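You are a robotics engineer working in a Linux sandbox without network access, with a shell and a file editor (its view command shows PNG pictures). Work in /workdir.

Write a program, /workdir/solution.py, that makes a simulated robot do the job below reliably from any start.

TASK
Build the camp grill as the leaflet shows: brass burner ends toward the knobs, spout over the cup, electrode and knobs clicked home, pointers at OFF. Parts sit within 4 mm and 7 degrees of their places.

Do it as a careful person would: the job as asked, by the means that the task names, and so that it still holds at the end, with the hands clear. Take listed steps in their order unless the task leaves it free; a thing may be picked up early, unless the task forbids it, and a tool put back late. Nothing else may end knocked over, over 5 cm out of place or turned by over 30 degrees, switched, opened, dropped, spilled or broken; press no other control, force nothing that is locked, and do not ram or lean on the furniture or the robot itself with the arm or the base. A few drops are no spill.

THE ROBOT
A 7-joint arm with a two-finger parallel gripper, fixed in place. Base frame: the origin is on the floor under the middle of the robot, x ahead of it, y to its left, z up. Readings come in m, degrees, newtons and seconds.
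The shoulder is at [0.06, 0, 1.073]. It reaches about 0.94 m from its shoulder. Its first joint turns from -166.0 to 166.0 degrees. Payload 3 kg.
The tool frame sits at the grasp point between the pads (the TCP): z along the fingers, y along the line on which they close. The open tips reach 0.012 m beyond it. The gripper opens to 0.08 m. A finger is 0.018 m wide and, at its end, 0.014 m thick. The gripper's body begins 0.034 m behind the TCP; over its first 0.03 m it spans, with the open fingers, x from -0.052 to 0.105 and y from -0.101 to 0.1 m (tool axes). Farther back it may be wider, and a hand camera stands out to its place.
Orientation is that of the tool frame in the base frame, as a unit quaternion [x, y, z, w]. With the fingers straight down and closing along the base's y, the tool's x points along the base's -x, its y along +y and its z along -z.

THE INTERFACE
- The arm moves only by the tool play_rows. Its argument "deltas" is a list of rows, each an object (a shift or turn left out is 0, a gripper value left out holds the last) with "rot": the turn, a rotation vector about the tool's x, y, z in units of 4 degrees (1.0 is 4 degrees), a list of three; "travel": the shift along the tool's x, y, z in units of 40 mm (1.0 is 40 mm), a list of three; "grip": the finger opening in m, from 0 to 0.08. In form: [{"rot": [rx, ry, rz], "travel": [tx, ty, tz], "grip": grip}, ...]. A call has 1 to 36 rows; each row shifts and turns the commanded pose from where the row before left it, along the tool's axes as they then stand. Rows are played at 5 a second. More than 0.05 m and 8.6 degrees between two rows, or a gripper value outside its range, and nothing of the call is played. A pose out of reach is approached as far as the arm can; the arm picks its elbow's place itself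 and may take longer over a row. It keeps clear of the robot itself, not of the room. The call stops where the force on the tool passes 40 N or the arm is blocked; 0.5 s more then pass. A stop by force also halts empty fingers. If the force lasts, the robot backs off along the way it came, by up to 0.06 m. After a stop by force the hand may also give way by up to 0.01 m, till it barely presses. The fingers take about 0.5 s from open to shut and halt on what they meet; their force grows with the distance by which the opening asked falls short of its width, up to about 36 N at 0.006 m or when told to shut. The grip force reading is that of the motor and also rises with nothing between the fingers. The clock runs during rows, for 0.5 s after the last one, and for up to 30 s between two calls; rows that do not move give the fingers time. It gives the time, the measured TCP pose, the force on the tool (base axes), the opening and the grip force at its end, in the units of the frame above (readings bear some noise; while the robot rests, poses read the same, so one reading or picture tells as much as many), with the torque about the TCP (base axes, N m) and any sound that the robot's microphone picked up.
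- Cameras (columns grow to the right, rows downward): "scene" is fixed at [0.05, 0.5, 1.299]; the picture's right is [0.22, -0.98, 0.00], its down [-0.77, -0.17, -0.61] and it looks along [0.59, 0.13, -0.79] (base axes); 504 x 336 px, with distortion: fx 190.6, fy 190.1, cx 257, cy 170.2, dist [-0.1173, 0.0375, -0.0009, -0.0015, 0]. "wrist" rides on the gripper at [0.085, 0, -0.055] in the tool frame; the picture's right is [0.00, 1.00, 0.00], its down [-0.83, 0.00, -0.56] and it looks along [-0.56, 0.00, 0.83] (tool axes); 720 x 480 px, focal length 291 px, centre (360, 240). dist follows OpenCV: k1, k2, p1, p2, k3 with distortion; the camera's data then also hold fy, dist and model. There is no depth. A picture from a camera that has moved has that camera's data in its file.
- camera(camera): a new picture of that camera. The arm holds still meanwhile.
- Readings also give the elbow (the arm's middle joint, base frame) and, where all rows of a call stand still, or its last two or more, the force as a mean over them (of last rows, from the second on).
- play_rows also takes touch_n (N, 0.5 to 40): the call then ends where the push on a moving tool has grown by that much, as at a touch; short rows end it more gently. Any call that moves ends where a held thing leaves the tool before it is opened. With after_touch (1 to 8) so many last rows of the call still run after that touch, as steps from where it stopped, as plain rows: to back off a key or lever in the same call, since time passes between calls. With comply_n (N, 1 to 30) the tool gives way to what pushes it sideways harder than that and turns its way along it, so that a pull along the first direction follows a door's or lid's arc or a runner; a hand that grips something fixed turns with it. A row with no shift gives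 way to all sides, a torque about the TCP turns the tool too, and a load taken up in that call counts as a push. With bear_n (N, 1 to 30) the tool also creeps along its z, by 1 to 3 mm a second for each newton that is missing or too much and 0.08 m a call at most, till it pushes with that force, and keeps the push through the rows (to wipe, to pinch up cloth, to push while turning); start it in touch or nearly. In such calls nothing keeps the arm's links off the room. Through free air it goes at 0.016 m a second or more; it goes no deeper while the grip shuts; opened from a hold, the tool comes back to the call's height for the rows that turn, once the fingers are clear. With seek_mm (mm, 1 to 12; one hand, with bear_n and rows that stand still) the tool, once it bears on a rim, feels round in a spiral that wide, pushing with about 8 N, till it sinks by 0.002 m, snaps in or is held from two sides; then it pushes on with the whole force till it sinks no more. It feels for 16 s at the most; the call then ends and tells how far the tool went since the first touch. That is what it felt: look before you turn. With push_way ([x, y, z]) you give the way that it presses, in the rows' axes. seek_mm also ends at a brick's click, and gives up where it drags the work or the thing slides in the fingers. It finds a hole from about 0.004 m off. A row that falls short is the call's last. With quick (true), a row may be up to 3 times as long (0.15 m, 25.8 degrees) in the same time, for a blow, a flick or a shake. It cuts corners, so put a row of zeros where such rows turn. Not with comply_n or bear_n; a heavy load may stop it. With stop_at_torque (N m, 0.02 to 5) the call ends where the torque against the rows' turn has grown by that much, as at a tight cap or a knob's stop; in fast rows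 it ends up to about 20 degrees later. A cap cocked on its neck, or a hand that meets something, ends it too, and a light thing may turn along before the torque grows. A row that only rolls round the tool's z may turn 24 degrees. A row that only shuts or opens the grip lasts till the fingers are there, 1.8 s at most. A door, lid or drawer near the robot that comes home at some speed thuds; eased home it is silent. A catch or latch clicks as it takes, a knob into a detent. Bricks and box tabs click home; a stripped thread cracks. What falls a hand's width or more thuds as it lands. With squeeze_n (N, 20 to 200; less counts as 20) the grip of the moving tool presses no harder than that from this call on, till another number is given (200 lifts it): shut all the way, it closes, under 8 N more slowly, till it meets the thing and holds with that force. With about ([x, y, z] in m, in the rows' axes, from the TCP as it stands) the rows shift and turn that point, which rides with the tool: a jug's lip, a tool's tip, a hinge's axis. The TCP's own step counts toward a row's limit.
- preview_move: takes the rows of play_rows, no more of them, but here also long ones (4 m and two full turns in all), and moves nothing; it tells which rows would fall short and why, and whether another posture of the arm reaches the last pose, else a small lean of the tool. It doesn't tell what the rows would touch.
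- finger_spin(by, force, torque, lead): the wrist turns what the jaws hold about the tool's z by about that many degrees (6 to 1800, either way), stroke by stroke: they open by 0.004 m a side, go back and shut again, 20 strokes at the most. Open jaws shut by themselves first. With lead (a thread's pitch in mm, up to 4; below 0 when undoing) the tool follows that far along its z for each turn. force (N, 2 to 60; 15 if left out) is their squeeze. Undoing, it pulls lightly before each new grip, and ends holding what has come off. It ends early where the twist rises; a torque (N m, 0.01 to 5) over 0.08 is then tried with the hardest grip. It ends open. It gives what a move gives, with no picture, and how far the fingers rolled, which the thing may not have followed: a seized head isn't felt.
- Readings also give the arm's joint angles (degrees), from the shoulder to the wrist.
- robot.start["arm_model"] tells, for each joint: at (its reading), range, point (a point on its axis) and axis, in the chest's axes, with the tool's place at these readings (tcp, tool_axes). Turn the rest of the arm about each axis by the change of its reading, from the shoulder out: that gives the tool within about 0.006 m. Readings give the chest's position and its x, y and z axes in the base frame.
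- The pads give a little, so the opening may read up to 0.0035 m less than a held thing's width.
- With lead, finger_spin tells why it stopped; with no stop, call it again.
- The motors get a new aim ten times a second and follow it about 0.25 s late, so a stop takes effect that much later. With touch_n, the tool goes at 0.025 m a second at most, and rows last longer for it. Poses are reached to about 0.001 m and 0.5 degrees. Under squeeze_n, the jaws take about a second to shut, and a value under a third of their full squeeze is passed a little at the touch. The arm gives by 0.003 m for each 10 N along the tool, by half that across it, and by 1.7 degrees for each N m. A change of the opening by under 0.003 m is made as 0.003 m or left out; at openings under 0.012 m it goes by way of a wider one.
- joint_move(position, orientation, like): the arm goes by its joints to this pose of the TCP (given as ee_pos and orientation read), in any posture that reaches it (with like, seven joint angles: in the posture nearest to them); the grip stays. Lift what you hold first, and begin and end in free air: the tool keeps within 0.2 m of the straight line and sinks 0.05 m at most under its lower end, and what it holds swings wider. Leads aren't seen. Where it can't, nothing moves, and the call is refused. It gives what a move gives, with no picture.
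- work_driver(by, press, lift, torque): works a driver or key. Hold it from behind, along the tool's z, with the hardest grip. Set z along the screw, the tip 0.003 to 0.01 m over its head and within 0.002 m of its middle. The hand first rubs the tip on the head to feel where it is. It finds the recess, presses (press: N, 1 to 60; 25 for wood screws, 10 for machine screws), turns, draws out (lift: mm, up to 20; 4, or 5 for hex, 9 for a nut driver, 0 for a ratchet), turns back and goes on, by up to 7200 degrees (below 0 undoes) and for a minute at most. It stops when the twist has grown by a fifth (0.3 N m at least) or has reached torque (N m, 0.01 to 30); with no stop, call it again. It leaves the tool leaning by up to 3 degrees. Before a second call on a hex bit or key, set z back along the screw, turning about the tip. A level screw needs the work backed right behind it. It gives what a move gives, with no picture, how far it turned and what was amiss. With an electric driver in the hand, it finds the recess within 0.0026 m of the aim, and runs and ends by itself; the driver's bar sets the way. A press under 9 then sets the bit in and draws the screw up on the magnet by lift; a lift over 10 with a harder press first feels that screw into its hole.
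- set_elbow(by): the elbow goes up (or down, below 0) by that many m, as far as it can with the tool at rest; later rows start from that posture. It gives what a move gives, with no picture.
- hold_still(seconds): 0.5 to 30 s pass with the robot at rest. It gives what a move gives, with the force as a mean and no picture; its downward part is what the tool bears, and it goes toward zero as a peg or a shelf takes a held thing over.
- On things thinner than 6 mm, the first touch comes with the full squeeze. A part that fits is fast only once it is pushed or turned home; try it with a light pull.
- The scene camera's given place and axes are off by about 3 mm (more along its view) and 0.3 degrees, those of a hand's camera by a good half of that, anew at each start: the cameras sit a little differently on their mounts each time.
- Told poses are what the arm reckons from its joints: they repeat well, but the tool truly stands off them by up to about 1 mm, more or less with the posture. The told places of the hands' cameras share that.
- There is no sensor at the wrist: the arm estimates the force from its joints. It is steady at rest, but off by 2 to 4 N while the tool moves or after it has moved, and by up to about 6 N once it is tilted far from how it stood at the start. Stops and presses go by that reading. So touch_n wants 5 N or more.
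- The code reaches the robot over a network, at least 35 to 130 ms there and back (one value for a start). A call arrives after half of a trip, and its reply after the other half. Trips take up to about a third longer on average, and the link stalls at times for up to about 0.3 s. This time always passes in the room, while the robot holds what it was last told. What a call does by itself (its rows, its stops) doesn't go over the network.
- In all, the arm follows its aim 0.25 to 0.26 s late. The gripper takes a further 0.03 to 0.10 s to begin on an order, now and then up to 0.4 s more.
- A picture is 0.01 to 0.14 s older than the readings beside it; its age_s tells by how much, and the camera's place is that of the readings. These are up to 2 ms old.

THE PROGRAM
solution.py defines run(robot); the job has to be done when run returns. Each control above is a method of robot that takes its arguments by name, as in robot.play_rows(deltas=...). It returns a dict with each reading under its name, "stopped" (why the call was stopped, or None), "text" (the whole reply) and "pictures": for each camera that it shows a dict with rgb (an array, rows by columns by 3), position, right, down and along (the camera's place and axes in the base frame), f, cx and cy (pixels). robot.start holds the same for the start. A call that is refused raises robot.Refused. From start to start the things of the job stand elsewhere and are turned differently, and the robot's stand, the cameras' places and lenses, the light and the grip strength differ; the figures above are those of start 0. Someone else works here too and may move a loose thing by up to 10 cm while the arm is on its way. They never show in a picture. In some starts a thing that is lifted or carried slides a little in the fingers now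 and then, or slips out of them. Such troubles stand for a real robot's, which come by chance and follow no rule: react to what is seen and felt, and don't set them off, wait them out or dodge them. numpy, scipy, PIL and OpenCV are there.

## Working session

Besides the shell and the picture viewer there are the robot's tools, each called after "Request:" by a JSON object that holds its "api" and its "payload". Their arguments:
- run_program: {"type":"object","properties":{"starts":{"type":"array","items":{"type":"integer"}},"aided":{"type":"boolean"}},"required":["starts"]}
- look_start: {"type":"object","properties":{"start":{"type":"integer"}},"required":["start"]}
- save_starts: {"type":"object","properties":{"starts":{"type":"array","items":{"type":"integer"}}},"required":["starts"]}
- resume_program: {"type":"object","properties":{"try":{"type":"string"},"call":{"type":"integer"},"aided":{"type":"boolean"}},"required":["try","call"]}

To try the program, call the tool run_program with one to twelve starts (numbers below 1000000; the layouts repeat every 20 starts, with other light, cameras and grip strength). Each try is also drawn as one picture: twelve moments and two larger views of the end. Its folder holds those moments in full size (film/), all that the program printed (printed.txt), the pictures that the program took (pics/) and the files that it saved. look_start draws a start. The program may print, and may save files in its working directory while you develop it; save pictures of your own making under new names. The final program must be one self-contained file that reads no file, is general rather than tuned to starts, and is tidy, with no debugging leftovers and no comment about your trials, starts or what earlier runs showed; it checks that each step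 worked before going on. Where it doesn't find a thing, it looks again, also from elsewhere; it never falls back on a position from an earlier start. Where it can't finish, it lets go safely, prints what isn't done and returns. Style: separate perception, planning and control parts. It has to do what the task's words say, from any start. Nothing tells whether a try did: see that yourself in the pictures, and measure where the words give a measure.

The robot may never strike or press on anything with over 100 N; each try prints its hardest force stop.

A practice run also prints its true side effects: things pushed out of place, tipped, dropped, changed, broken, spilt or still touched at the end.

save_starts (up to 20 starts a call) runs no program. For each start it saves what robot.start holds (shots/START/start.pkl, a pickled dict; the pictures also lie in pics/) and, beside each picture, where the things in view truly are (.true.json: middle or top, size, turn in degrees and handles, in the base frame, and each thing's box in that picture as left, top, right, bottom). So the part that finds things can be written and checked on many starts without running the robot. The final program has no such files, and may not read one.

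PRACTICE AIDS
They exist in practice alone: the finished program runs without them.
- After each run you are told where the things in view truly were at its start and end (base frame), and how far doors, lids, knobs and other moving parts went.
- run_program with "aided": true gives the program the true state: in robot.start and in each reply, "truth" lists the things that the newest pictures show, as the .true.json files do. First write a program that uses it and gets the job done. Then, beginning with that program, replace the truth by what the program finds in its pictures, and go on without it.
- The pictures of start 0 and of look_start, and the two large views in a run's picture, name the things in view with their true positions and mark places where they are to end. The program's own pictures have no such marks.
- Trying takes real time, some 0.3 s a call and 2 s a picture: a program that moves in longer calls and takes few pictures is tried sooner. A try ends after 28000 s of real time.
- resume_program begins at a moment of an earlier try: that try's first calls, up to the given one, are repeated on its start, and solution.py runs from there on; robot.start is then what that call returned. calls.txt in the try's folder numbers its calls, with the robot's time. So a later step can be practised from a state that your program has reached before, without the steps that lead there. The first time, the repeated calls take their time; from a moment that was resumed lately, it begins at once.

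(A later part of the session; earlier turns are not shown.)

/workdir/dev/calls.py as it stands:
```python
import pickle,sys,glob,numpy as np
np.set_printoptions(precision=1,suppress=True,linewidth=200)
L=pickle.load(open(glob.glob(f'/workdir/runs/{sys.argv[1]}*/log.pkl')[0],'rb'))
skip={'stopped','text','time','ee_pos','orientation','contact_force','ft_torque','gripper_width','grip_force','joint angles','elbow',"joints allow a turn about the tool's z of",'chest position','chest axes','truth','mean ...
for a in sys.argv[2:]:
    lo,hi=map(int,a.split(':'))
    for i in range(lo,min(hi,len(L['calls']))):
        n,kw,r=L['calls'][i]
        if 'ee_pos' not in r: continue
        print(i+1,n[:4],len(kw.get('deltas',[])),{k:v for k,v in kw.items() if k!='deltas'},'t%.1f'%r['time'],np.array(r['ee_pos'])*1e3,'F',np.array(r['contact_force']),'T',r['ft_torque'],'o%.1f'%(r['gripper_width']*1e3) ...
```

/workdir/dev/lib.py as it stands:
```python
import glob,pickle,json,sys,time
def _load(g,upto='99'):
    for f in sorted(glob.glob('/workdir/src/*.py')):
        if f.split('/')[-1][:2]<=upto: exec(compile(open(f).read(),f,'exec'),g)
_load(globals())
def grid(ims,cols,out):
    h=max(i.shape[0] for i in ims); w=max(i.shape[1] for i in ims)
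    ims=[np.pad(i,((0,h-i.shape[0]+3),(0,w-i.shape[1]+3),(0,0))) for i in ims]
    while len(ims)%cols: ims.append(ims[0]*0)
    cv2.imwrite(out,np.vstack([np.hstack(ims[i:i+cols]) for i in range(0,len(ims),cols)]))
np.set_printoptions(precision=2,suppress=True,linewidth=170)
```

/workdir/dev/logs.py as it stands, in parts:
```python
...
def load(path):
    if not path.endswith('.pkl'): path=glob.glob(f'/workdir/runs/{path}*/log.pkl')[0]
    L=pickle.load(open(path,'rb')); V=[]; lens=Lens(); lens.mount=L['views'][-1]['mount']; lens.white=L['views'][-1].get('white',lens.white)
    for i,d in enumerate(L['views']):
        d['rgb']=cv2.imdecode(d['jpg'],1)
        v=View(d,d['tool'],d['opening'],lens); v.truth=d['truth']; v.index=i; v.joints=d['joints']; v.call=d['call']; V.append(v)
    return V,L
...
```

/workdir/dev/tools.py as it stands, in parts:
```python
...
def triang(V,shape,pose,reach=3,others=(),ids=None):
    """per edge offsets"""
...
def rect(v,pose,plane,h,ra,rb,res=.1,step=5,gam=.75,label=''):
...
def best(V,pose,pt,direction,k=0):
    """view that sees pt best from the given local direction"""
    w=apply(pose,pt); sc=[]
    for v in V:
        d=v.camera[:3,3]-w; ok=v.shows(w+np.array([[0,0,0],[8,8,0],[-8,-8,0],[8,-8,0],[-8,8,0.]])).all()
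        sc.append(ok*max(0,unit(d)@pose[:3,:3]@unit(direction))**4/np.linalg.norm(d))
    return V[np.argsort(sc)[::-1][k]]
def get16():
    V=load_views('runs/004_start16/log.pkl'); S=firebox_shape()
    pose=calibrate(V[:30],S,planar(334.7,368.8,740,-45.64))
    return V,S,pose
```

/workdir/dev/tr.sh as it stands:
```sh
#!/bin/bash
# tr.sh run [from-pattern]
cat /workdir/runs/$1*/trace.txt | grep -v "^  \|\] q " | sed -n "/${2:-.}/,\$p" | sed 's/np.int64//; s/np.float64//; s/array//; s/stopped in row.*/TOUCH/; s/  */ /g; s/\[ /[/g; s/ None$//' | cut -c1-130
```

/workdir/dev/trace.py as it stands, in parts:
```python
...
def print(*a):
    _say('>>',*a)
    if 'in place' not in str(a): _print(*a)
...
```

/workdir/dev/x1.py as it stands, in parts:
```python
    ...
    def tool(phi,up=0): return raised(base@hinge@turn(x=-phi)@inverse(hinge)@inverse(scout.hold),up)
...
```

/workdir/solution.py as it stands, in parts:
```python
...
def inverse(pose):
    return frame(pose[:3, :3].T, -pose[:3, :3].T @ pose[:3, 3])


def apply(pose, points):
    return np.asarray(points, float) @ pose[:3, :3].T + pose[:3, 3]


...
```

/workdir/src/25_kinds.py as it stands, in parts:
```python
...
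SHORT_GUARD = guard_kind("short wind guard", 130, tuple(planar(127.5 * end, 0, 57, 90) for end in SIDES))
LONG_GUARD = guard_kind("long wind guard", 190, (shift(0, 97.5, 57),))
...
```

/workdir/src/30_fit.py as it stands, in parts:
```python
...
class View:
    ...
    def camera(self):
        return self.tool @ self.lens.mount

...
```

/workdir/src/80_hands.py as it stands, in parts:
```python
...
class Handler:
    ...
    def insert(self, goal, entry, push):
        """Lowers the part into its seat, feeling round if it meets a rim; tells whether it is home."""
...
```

```bash
cd /workdir && dev/tr.sh 018 | head -75
```

```text
[3|v0] plan cooking plate ('1.3', (18), ([-20., -86., 26.]), 'h135', 'p0', None)
[7|v1] refit cooking plate 0.66 [-0.6 0.2 -0.3 0. 0. -0.3] z743.2
[7|v1] plan cooking plate ('1.3', (18), ([-20., -86., 26.]), 'h135', 'p0', None)
[11|v2] refit cooking plate 0.66 [0.1 0.1 -0. 0. 0. -0.1] z743.2
[14|v2] sink 6 err [0.5 -0.5 6.4] [-0.2 0. -0.2] F [-0.5 -0.4 -0.2]
[15|v2] sink -4 err [-0.5 0.2 -0.7] [0.2 -0.1 0.2] F [0.5 -1.7 1.2] TOUCH
[19|v2] swing True 40 [0.6 15.8 60.5 -39.5 -0.2 -0.3] o4.2 F [-0.1 0.1 -5.9]
[22|v3] hold 0.67 [-0.6 -0.3 1.1 -1. -0.8 0.2] o4.0 F [0.1 0.2 -6.9]
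[26|v4] hold 0.80 [0.1 0.1 -0.2 0.1 0.1 -0.1] o4.0 F [-0.6 -1.8 -5.6]
[26|v4] refit firebox 0.70 [0.4 -0. -0.3 0. -0. 0.1] z739.4
[30|v4] sink 19 err [0.1 -1. 18.9] [-0.1 0. 0.1] F [1.2 -1.8 -5. ]
[32|v5] hold 0.83 [0.1 -0. 0. 0. 0.1 -0.1] o4.0 F [0.9 -2.3 -4.6]
[32|v5] refit firebox 0.00 [0. 0. 0. 0. 0. 0.] z739.4
[33|v5] swing False 40 [-0.4 0.4 -0. -0.2 -0. -0.2] o4.0 F [3.4 -0.1 -4.4]
[34|v5] sink -5 err [0.1 -0.9 0. ] [-0. 0.1 0.2] F [0.4 -1.5 -4.8] TOUCH
[37|v5] put short 0.0 clicks 0
[39|v6] refit firebox 0.58 [-0.8 0.1 0. 0. 0. -0.1] z739.4
[39|v6] refit cooking plate 0.78 [0.8 0.1 0.6 0. 0. 0. ] z813.0
[39|v6] >> cooking plate in place
[39|v6] seat cooking plate [1.2 0.4 0.6]
[40|v6] plan short wind guard ('0.3', (16.8), ([0., 0., 61.]), 'h-45', 'p0', None)
[45|v7] refit short wind guard 0.89 [1.3 -0.6 -0. -0. 0. -0.2] z742.8
[45|v7] plan short wind guard ('0.3', (16.8), ([0., 0., 61.]), 'h-45', 'p0', None)
[49|v8] refit short wind guard 0.89 [0.7 -0.1 -0. -0. -0. -0. ] z742.8
[52|v8] sink 6 err [0.6 -1. 5.7] [0.1 -0.2 0.2] F [0.8 -1.2 -0.5]
[53|v8] sink 0 err [-0.8 0.3 0.6] [0.1 -0.2 0.2] F [-0.2 -1.2 -0.3]
[58|v9] hold 0.89 [-0.1 -0.2 0.2 0. -0. -0. ] o2.2 F [1.2 -1.2 -1.1]
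[62|v10] hold 0.84 [0.1 0. 0.2 -0.1 0. 0. ] o2.2 F [0.3 -0.9 -1.3]
[64|v10] sink 35 err [0.6 -0.1 34.9] [0.1 0. -0.1] F [0.3 -0.6 -1.4]
[66|v11] hold 0.90 [0. -0. 0.2 -0. -0. 0. ] o2.2 F [0.4 -0.6 -1.5]
[66|v11] refit firebox 0.90 [0.2 -0.5 -0.1 0. 0. 0. ] z739.3
[70|v11] sink -5 err [0.4 0.6 2.6] [0. -0.2 -0. ] F [1.1 2.8 -0.6] TOUCH
[73|v11] put short 2.6 clicks 0
[75|v12] refit firebox 0.71 [0. 0. -0.2 0. 0. 0. ] z739.1
[75|v12] refit short wind guard 0.91 [-1.8 0.3 0. -0. 0. -0.1] z798.9
[75|v12] >> short wind guard in place
[75|v12] seat short wind guard [1. -0.4 2.8]
[76|v12] plan short wind guard ('0.4', (16.8), ([0., 0., 61.]), 'h-45', 'p0', None)
[80|v13] refit short wind guard 0.73 [-3. -1.3 0. -0. 0. -0.8] z742.5
[80|v13] plan short wind guard ('0.4', (16.8), ([0., 0., 61.]), 'h-45', 'p0', None)
[84|v14] refit short wind guard 0.80 [4.4 0.3 -0. -0. -0. 0.6] z742.5
[87|v14] sink 6 err [0.3 -0.2 5.9] [0.3 -0.1 -0.3] F [-0.5 -1.1 0.3]
[88|v14] sink 0 err [0.1 0.9 -0.2] [0.3 -0.1 -0.3] F [0.6 -0.9 1.3]
[93|v15] hold 0.87 [-0.1 -0.2 0.2 0. -0. -0. ] o2.2 F [0.7 -0.7 -1.1]
[97|v16] hold 0.82 [-0.2 -0. 0.2 0. -0. 0.2] o2.2 F [0. -2.1 -1.4]
[99|v16] sink 35 err [0.2 -0.5 34.5] [-0.1 0.2 0. ] F [0. 0. -0.5]
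[101|v17] hold 0.85 [0. -0. 0.2 -0. 0. -0. ] o2.2 F [0. 0. -0.5]
[101|v17] refit firebox 0.87 [0.2 0.3 0. -0. 0. 0. ] z739.1
[105|v17] sink -5 err [1.1 0.2 2.3] [-0. 0. -0.1] F [0.5 -1.4 0. ] TOUCH
[108|v17] put short 2.3 clicks 0
[110|v18] refit firebox 0.87 [-0.2 -0.1 -0. -0. 0. -0.1] z739.1
[110|v18] refit short wind guard 0.86 [0.5 -0.3 -0. -0. -0. -0. ] z798.4
[110|v18] >> short wind guard in place
[110|v18] seat short wind guard [-1.6 0.6 2.3]
[111|v18] plan long wind guard ('0.3', (16.8), ([0., 0., 61.]), 'h135', 'p0', None)
[116|v19] refit long wind guard 0.94 [-0.6 0. -0. -0. 0. 0.2] z743.6
[116|v19] plan long wind guard ('0.3', (16.8), ([0., 0., 61.]), 'h135', 'p0', None)
[120|v20] refit long wind guard 0.89 [-3. -0. -0.1 0. 0. -0. ] z743.4
[123|v20] sink 6 err [-0.2 0.2 5.5] [-0.3 -0.1 0.1] F [-0.3 -1. -1.5]
[124|v20] sink 0 err [0.7 -0.1 0.3] [0.2 -0. 0.1] F [-0.6 -0.1 -1. ]
[129|v21] hold 0.78 [-0. -0.1 0.1 -0. -0. -0.2] o2.2 F [0.1 1.1 -0.8]
[133|v22] hold 0.75 [-0. -0. 0.1 0. -0. -0. ] o2.2 F [0.2 -0.3 -1.6]
[135|v22] sink 35 err [-0.1 0.1 34.5] [0.2 -0.1 0. ] F [-0.5 0.1 -1.2]
[137|v23] hold 0.77 [0.2 -0.4 12.1 -0.1 0.3 0.4] o2.2 F [-0.5 0.1 -1.2]
[137|v23] refit firebox 0.40 [0. -0.1 -0. 0. 0. -0. ] z739.1
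[138|v23] sink -5 err [0.2 -0.3 11. ] [-0.1 0.4 0.3] F [0.4 -1.6 -1.9] TOUCH
[143|v24] hold 0.86 [-0. -0. -0.1 -0. 0. -0. ] o2.2 F [0.4 -1. -2. ]
[145|v24] sink 35 err [0. -0.3 35.5] [-0. 0. -0.2] F [-1.3 -1.5 -1.1]
[147|v25] hold 0.85 [-0. -0. -0. 0. 0. 0.] o2.2 F [-1.2 -1.7 -1.1]
[147|v25] refit firebox 0.44 [0. 0.1 0. -0. 0. -0. ] z739.1
[151|v25] sink -5 err [-0.2 -0.4 -5.4] [-0.2 -0.2 0.2] F [-2.1 0.5 2.4]
[154|v25] put short -5.4 clicks 0
[156|v26] refit firebox 0.54 [1.2 -0.2 0. -0. -0. -0. ] z739.1
[156|v26] refit long wind guard 0.63 [3.4 -0.2 0. 0. -0. 0.2] z790.6
[156|v26] >> the long wind guard may not sit right
```

View /workdir/runs/018_start6/film.png

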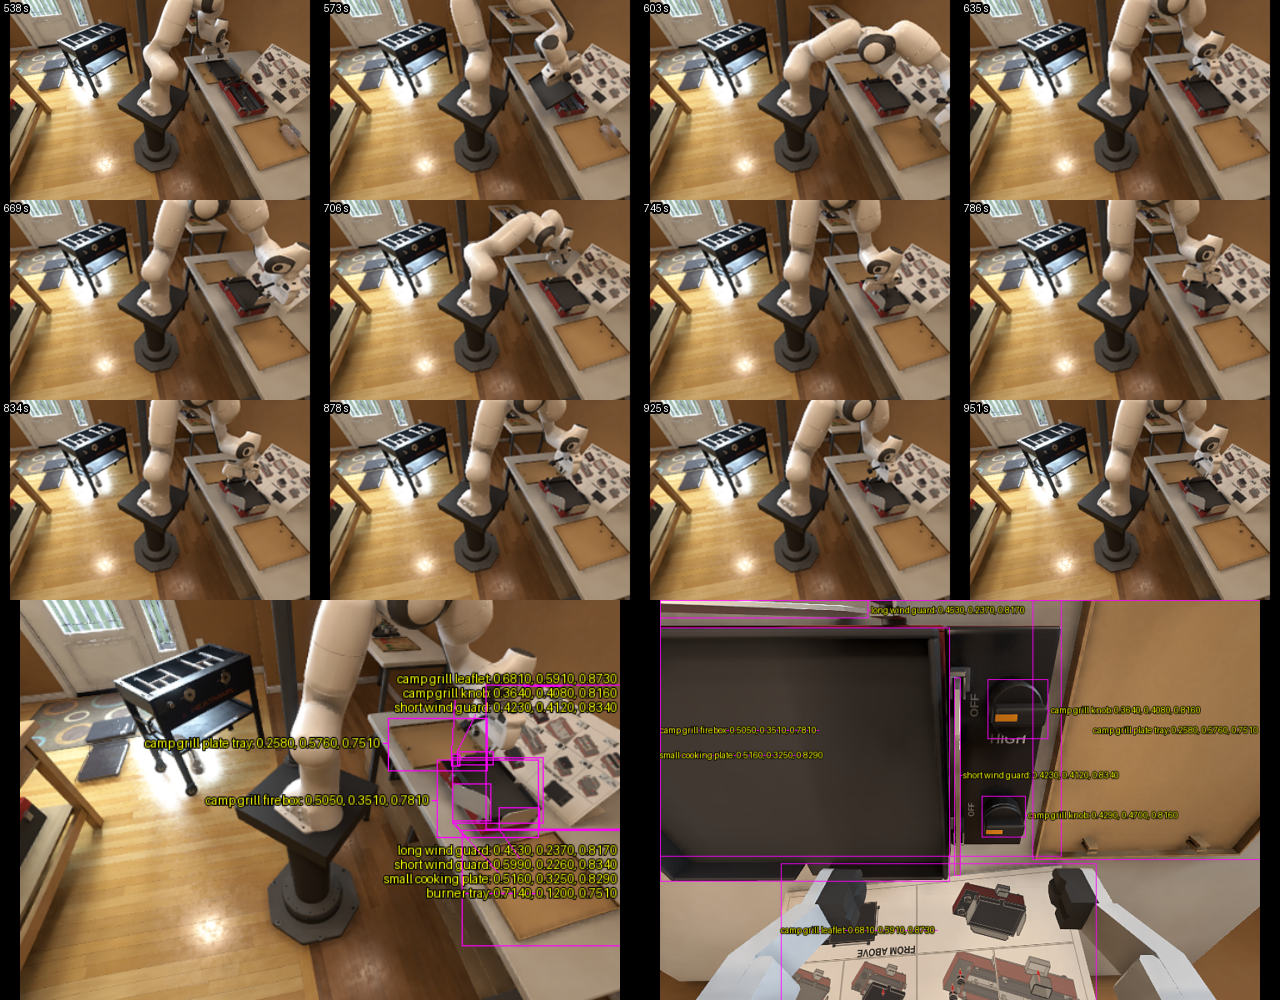

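```bash
cd /workdir/dev && python3 ov.py 018 3 1.3 180,0,540,480 19 21 22 23 25 26; python3 calls.py 018 133:157 | cut -c1-150
```

```text
134 play 9 {'touch_n': 7} t722.5 [440.4 251.6 900.2] F [-0.8 -0.9 -2.3] T [0.1, -0.22, 0.03] o2.2 g 27.1  
135 play 7 {'touch_n': 7} t724.5 [440.4 251.6 891.8] F [-0.5  0.1 -1.2] T [0.02, -0.13, 0.06] o2.2 g 27.2  
136 hold 0 {'seconds': 0.5} t725.5 [440.4 251.6 892. ] F [-0.5  0.1 -1.2] T [0.01, -0.13, 0.07] o2.2 g 27.0  
138 play 7 {'touch_n': 7} t727.6 [440.3 251.1 880.4] F [ 0.4 -1.6 -1.9] T [0.23, 0.02, 0.05] o2.2 g 27.1 stopped in row 6: the force on the tool chang
139 play 6 {} t729.4 [439.8 250.9 915.4] F [ 0.  -0.4 -1.3] T [0.05, -0.12, -0.02] o2.2 g 27.4  
141 play 5 {} t731.0 [440.6 251.5 955.3] F [ 0.4 -0.9 -2. ] T [0.09, -0.08, -0.04] o2.2 g 26.6  
142 hold 0 {'seconds': 0.5} t732.1 [440.6 251.4 955.2] F [ 0.4 -1.  -2. ] T [0.1, -0.07, -0.04] o2.2 g 26.8  
144 play 9 {'touch_n': 7} t734.6 [439.8 250.7 912.9] F [ 0.2  0.4 -1.4] T [0.04, 0.03, 0.09] o2.2 g 27.0  
145 play 7 {'touch_n': 7} t736.6 [440.1 251.1 904.8] F [-1.3 -1.5 -1.1] T [0.17, -0.11, 0.13] o2.2 g 27.7  
146 hold 0 {'seconds': 0.5} t737.6 [440.2 251.2 904.9] F [-1.2 -1.7 -1.1] T [0.2, -0.1, 0.14] o2.2 g 26.9  
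148 play 5 {'touch_n': 7} t739.4 [440.5 251.2 899.1] F [ 0.1 -1.  -0.1] T [0.05, 0.04, 0.13] o2.2 g 27.3  
149 play 4 {'touch_n': 7} t740.8 [440.  252.1 894.6] F [-0.1 -0.7 -0.6] T [0.06, -0.09, 0.19] o2.2 g 27.3  
150 play 7 {'touch_n': 7} t742.7 [439.3 251.6 874. ] F [-0.1 -1.   3.2] T [0.0, -0.25, 0.05] o2.2 g 26.8  
151 play 7 {'touch_n': 7} t744.7 [439.8 250.9 863.9] F [-2.1  0.5  2.4] T [-0.15, -0.42, -0.02] o2.2 g 26.8  
152 play 1 {} t746.4 [439.7 250.8 863.8] F [-0.6 -0.8  0.1] T [-0.01, -0.25, 0.02] o8.6 g 0.1  
153 play 8 {} t748.5 [439.6 250.2 922.2] F [-0.1 -0.8 -1. ] T [0.09, -0.11, -0.1] o8.6 g 0.0  
154 play 1 {} t749.7 [439.8 250.2 922.3] F [-0.1 -0.6 -1. ] T [0.07, -0.11, -0.1] o80.1 g 0.1  
155 hold 0 {'seconds': 0.5} t750.7 [439.8 250.2 922.3] F [ 0.  -0.7 -1. ] T [0.08, -0.1, -0.1] o80.1 g 0.0  
157 play 1 {} t751.6 [439.7 250.2 922.3] F [ 0.  -0.7 -1. ] T [0.08, -0.1, -0.1] o80.1 g 0.0  
```

View /workdir/tmp/a.png

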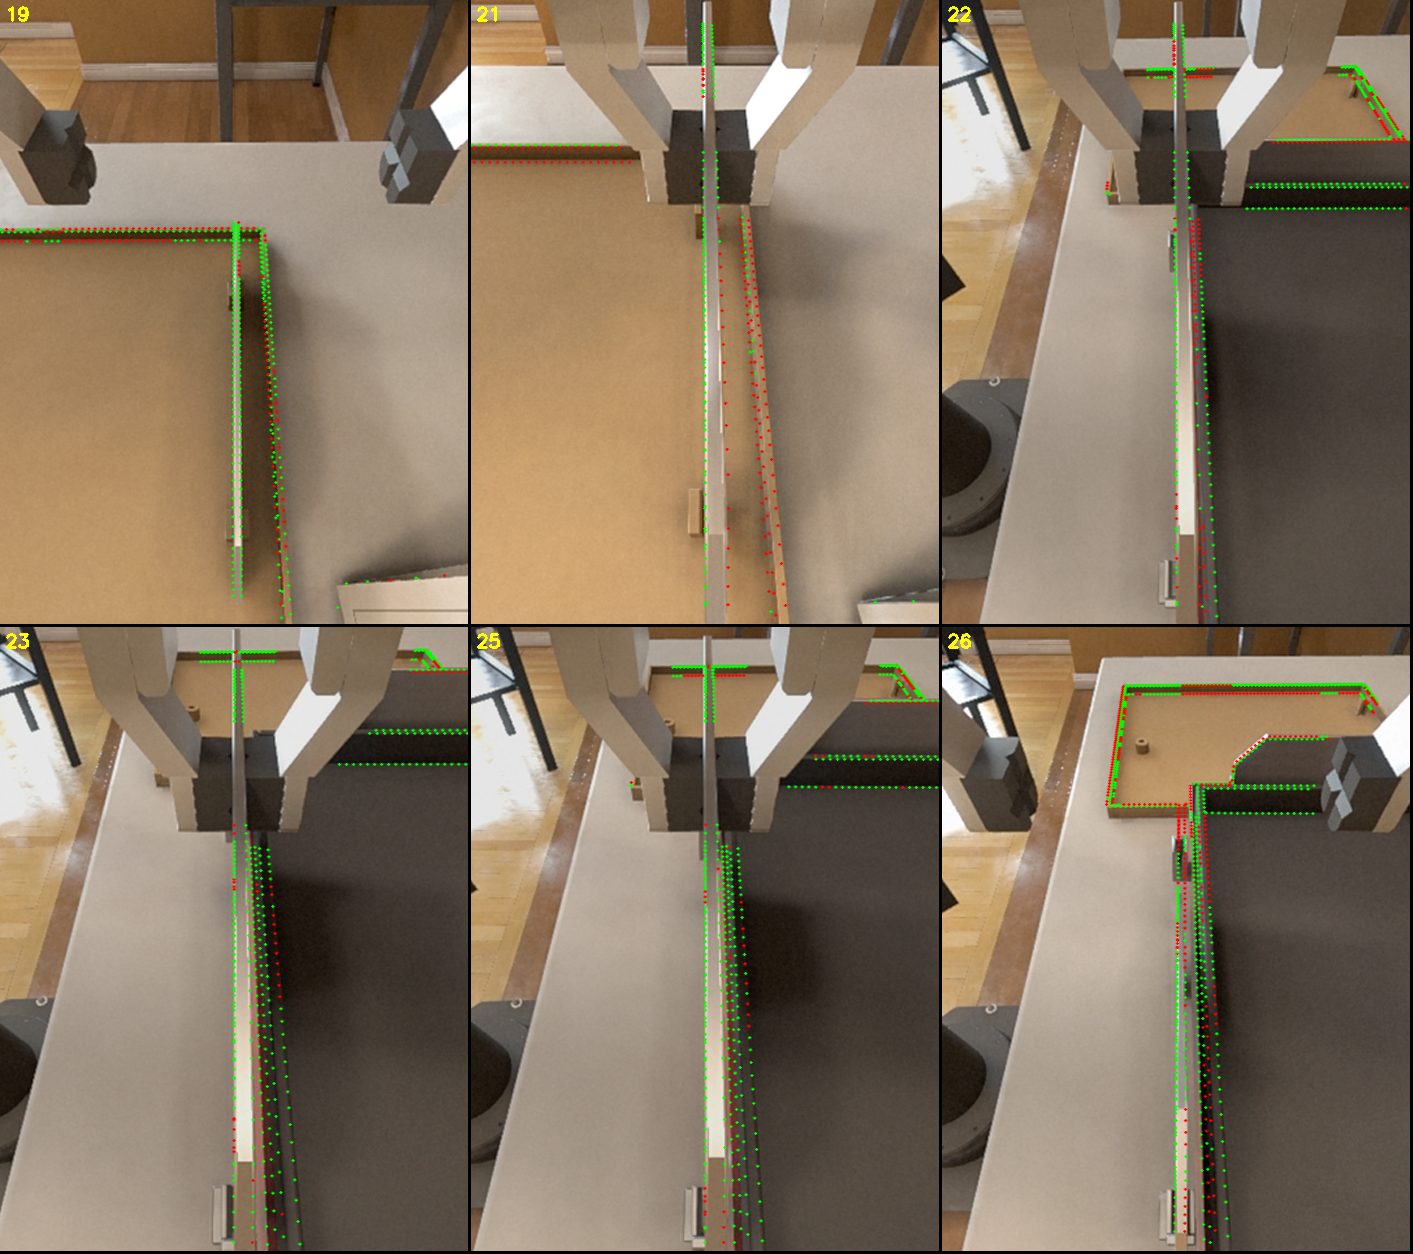

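```bash
cd /workdir/dev && cat tools.py | sed -n 1,76p | cut -c1-170; python3 logs.py 018 3 0.72 - 4 6 12 27 28 29
```

```text
from lib import *
def told_tool(d):
    cam=frame(Rotation.from_matrix(np.array([d['right'],d['down'],d['along']]).T).as_matrix(),np.array(d['position'])*1e3)
    return cam@inverse(NOMINAL_MOUNT)
def load_views(path,mount=None):
    L=pickle.load(open(path,'rb'))
    mount=Lens()
    off=np.mean([told_tool(d)[:3,3]-d['p']*1e3 for d in L],0)
    V=[View(d,shift(*-off)@told_tool(d),d['w']*1e3,mount) for d in L]
    for v,d in zip(V,L): v.truth=d.get('truth'); v.tag=d.get('tag')
    return V
def draw(view,items,sc=2,crop=None,flip=True,gam=.75,others=()):
    im=np.clip(view.rgb*view.gain,0,255)[...,::-1]
    im=cv2.resize((255*(im/255.)**gam).astype(np.uint8),None,fx=sc,fy=sc,interpolation=cv2.INTER_CUBIC)
    allp=[]
    for shape,pose in items:
        pts,pix,n,_=visible_edges(view,shape,pose,others)
        if not len(pts): continue
        off,st=nearest_edges(view,pix,n,2.5); allp.append(pix)
        for p,o,s in zip(pix,off,st):
            col=(0,255,0) if abs(o)<1 and s>3 else (0,0,255)
            cv2.circle(im,tuple(np.round(((p+.5)*sc-.5)*16).astype(int)),16,col,-1,cv2.LINE_AA,4)
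    if crop is not None and allp:
        c=np.vstack(allp); c=((c.min(0)+c.max(0))/2*sc).astype(int)
        im=np.pad(im,((crop,crop),(crop,crop),(0,0)))[c[1]+crop//2:c[1]+crop//2+crop,c[0]+crop//2:c[0]+crop//2+crop]
    return np.ascontiguousarray(im[::-1,::-1] if flip else im)
def triang(V,shape,pose,reach=3,others=(),ids=None):
    """per edge offsets"""
    rows={}
    for v in V:
        pts,pix,n,idx=visible_edges(v,shape,pose,others,reach)
        if not len(pts): continue
        _,a,o,w=match_edges(v,shape,pose,reach,others); a=a@pose[:3,:3]
        for k,i in enumerate(idx):
            if i<len(shape.points): rows.setdefault(shape.edge_ids[i],[]).append((i,a[k,:3],o[k],w[k]))
    for e in sorted(rows):
        if ids is not None and e not in ids: continue
        I,A,o,w=map(np.array,zip(*rows[e])); P=shape.points[shape.edge_ids==e]; T=shape.tangents[shape.edge_ids==e]
        circ=np.ptp(T,axis=0).max()>.5; c=P.mean(0)
        if circ: A=np.c_[A,(A*unit(shape.points[I]-c)).sum(1)]
        S=np.ones(A.shape[1])*2
        st=robust_solve(A,o,w,S,np.zeros(len(S)),reach*.5); st=robust_solve(A,o-A@st,w,S,np.zeros(len(S)),.7)+st
        inl=((abs(o-A@st)<.7)*w).sum()/len(o)
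        print(f'{e:3d}','circ' if circ else 'line',c,('r=%.2f'%np.linalg.norm(P[0]-c) if circ else 'xyz'[abs(T[0]).argmax()]),'->',c+st[:3],('r=%.2f'%(np.linalg.norm(P[0]
def rect(v,pose,plane,h,ra,rb,res=.1,step=5,gam=.75,label=''):
    a=np.arange(ra[0],ra[1],res); b=np.arange(rb[1],rb[0],-res)
    A,B=np.meshgrid(a,b); H=np.full_like(A,h)
    P=np.stack({'z':(A,B,H),'y':(A,H,B),'x':(H,A,B)}[plane],-1)
    vs=v if isinstance(v,list) else [v]
    st=[]
    for w in vs:
        px=w.project(apply(pose,P))
        if len(vs)>1 and not w.shows(apply(pose,P[::20,::20].reshape(-1,3))).all(): continue
        st.append(cv2.remap(np.clip(w.rgb*w.gain,0,255)[...,::-1].astype('f4'),px.astype('f4'),None,cv2.INTER_CUBIC))
    im=(255*(np.clip(np.median(st,0),0,255)/255.)**gam).astype(np.uint8).copy(); ov=im.copy()
    for g in np.arange(np.ceil(ra[0]/step)*step,ra[1],step):
        x=int(round((g-ra[0])/res)); cv2.line(ov,(x,0),(x,im.shape[0]),(0,255,0),1)
    for g in np.arange(np.ceil(rb[0]/step)*step,rb[1],step):
        y=int(round((rb[1]-g)/res)); cv2.line(ov,(0,y),(im.shape[1],y),(0,255,0),1)
    im=cv2.addWeighted(im,.7,ov,.3,0)
    k=1 if step/res>35 else 2
    for g in np.arange(np.ceil(ra[0]/step/k)*step*k,ra[1],step*k): cv2.putText(im,f'{g:g}',(int((g-ra[0])/res)-8,12),0,.42,(0,255,255),1)
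    for g in np.arange(np.ceil(rb[0]/step/k)*step*k,rb[1],step*k): cv2.putText(im,f'{g:g}',(0,int((rb[1]-g)/res)+4),0,.42,(0,255,255),1)
    cv2.putText(im,f'{label} {plane}={h}',(40,im.shape[0]-8),0,.5,(255,255,0),1)
    return im
def best(V,pose,pt,direction,k=0):
    """view that sees pt best from the given local direction"""
    w=apply(pose,pt); sc=[]
    for v in V:
        d=v.camera[:3,3]-w; ok=v.shows(w+np.array([[0,0,0],[8,8,0],[-8,-8,0],[8,-8,0],[-8,8,0.]])).all()
        sc.append(ok*max(0,unit(d)@pose[:3,:3]@unit(direction))**4/np.linalg.norm(d))
    return V[np.argsort(sc)[::-1][k]]
def get16():
    V=load_views('runs/004_start16/log.pkl'); S=firebox_shape()
    pose=calibrate(V[:30],S,planar(334.7,368.8,740,-45.64))
    return V,S,pose
```

View /workdir/tmp/a.png

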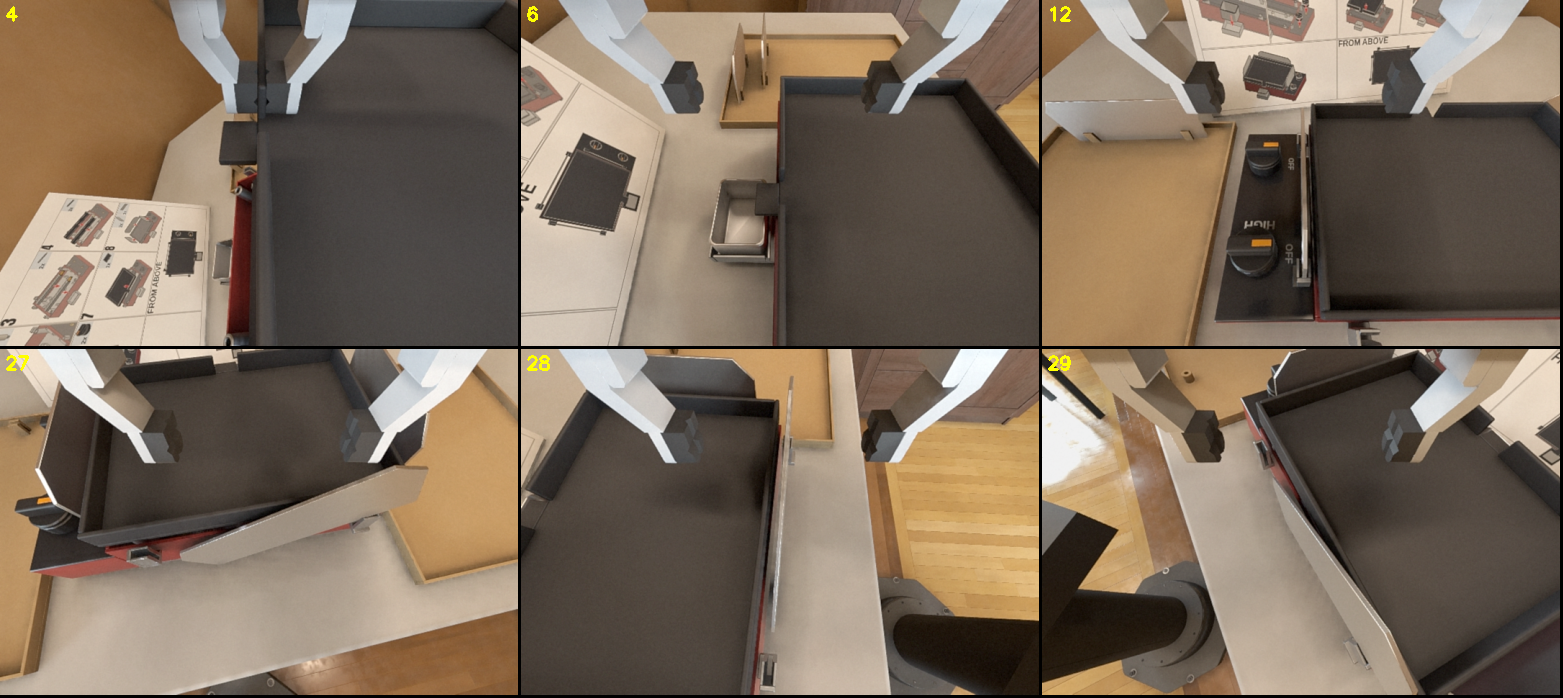

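```bash
cd /workdir/dev && cat > ../tmp/g1.py <<'E'
import sys; sys.path.insert(0,'/workdir/dev')
from tools import *
V,S,pose=get16()
ims=[]
for pt,ra,rb in (((90,97.5,82),(76,106),(86,110)),((-90,97.5,82),(-106,-76),(86,110)),((127.5,60,82),(114,144),(50,74)),((-127.5,-60,82),(-144,-114),(-74,-50))):
    for k in (0,1):
        v=best(V,pose,pt,(0,0,1),k); ims.append(rect(v,pose,'z',82,ra,rb,.08,2,label=str(apply(inverse(pose),v.camera[:3,3]).round())))
grid(ims,4,'/workdir/tmp/a.png')
E
cd .. && python3 tmp/g1.py; cat > tmp/g2.py <<'E'
import sys; sys.path.insert(0,'/workdir/dev')
from data import *
V,L=load('018')
for i,k in ((10,SHORT_GUARD),(16,SHORT_GUARD),(22,LONG_GUARD)):
    v=V[i]; p=v.tool@L['views'][i]['load'][1]
    print(i); tools.triang([v],k.shape,p,3)
E
python3 tmp/g2.py | cut -c1-120
```

```text
10
  0 line [-65.   -1.4  26. ] z -> [-65.01  -1.46  26.  ]  n=17 inl=1.00
  1 line [-57.   -1.4  60. ] x -> [-57.    -1.28  60.  ]  n=8 inl=1.00
  2 line [ 0.  -1.4 68. ] x -> [-0.   -1.34 68.  ]  n=25 inl=0.88
  3 line [57.  -1.4 60. ] x -> [57.   -1.43 60.  ]  n=3 inl=0.72
  5 line [ 0.  -1.4  0. ] x -> [ 0.   -1.68  0.01]  n=1 inl=1.00
  6 line [-65.    1.4  26. ] z -> [-65.     1.39  26.  ]  n=17 inl=1.00
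  7 line [-57.    1.4  60. ] x -> [-57.     1.33  60.  ]  n=8 inl=1.00
  8 line [ 0.   1.4 68. ] x -> [ 0.    1.35 68.  ]  n=25 inl=0.63
  9 line [57.   1.4 60. ] x -> [57.    1.38 60.  ]  n=8 inl=0.31
 10 line [65.   1.4 26. ] z -> [65.    1.16 26.  ]  n=3 inl=1.00
 11 line [0.  1.4 0. ] x -> [0.   1.51 0.  ]  n=36 inl=0.94
16
  0 line [-65.   -1.4  26. ] z -> [-64.99  -1.31  26.  ]  n=17 inl=1.00
  1 line [-57.   -1.4  60. ] x -> [-57.    -1.28  60.  ]  n=8 inl=1.00
  2 line [ 0.  -1.4 68. ] x -> [ 0.   -1.24 67.99]  n=26 inl=0.91
  3 line [57.  -1.4 60. ] x -> [57.   -1.29 60.  ]  n=3 inl=1.00
  5 line [ 0.  -1.4  0. ] x -> [ 0.   -1.59  0.  ]  n=1 inl=1.00
  6 line [-65.    1.4  26. ] z -> [-65.     1.25  26.  ]  n=17 inl=1.00
  7 line [-57.    1.4  60. ] x -> [-57.     1.15  60.  ]  n=8 inl=1.00
  8 line [ 0.   1.4 68. ] x -> [ 0.    1.29 68.  ]  n=26 inl=0.85
  9 line [57.   1.4 60. ] x -> [57.    1.27 60.  ]  n=8 inl=1.00
 10 line [65.   1.4 26. ] z -> [65.    1.41 26.  ]  n=3 inl=1.00
 11 line [0.  1.4 0. ] x -> [-0.    1.41  0.  ]  n=5 inl=1.00
22
  0 line [-95.   -1.4  26. ] z -> [-95.   -1.5  26. ]  n=8 inl=0.50
  1 line [-87.   -1.4  60. ] x -> [-87.    -1.35  60.  ]  n=3 inl=1.00
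  2 line [ 0.  -1.4 68. ] x -> [ 0.   -1.37 68.  ]  n=39 inl=0.77
  3 line [87.  -1.4 60. ] x -> [87.   -1.46 60.  ]  n=6 inl=0.75
  5 line [-0.  -1.4  0. ] x -> [-0.   -1.37 -0.  ]  n=46 inl=0.78
  8 line [ 0.   1.4 68. ] x -> [-0.    1.39 68.  ]  n=39 inl=0.66
  9 line [87.   1.4 60. ] x -> [86.99  1.18 59.99]  n=6 inl=0.83
```

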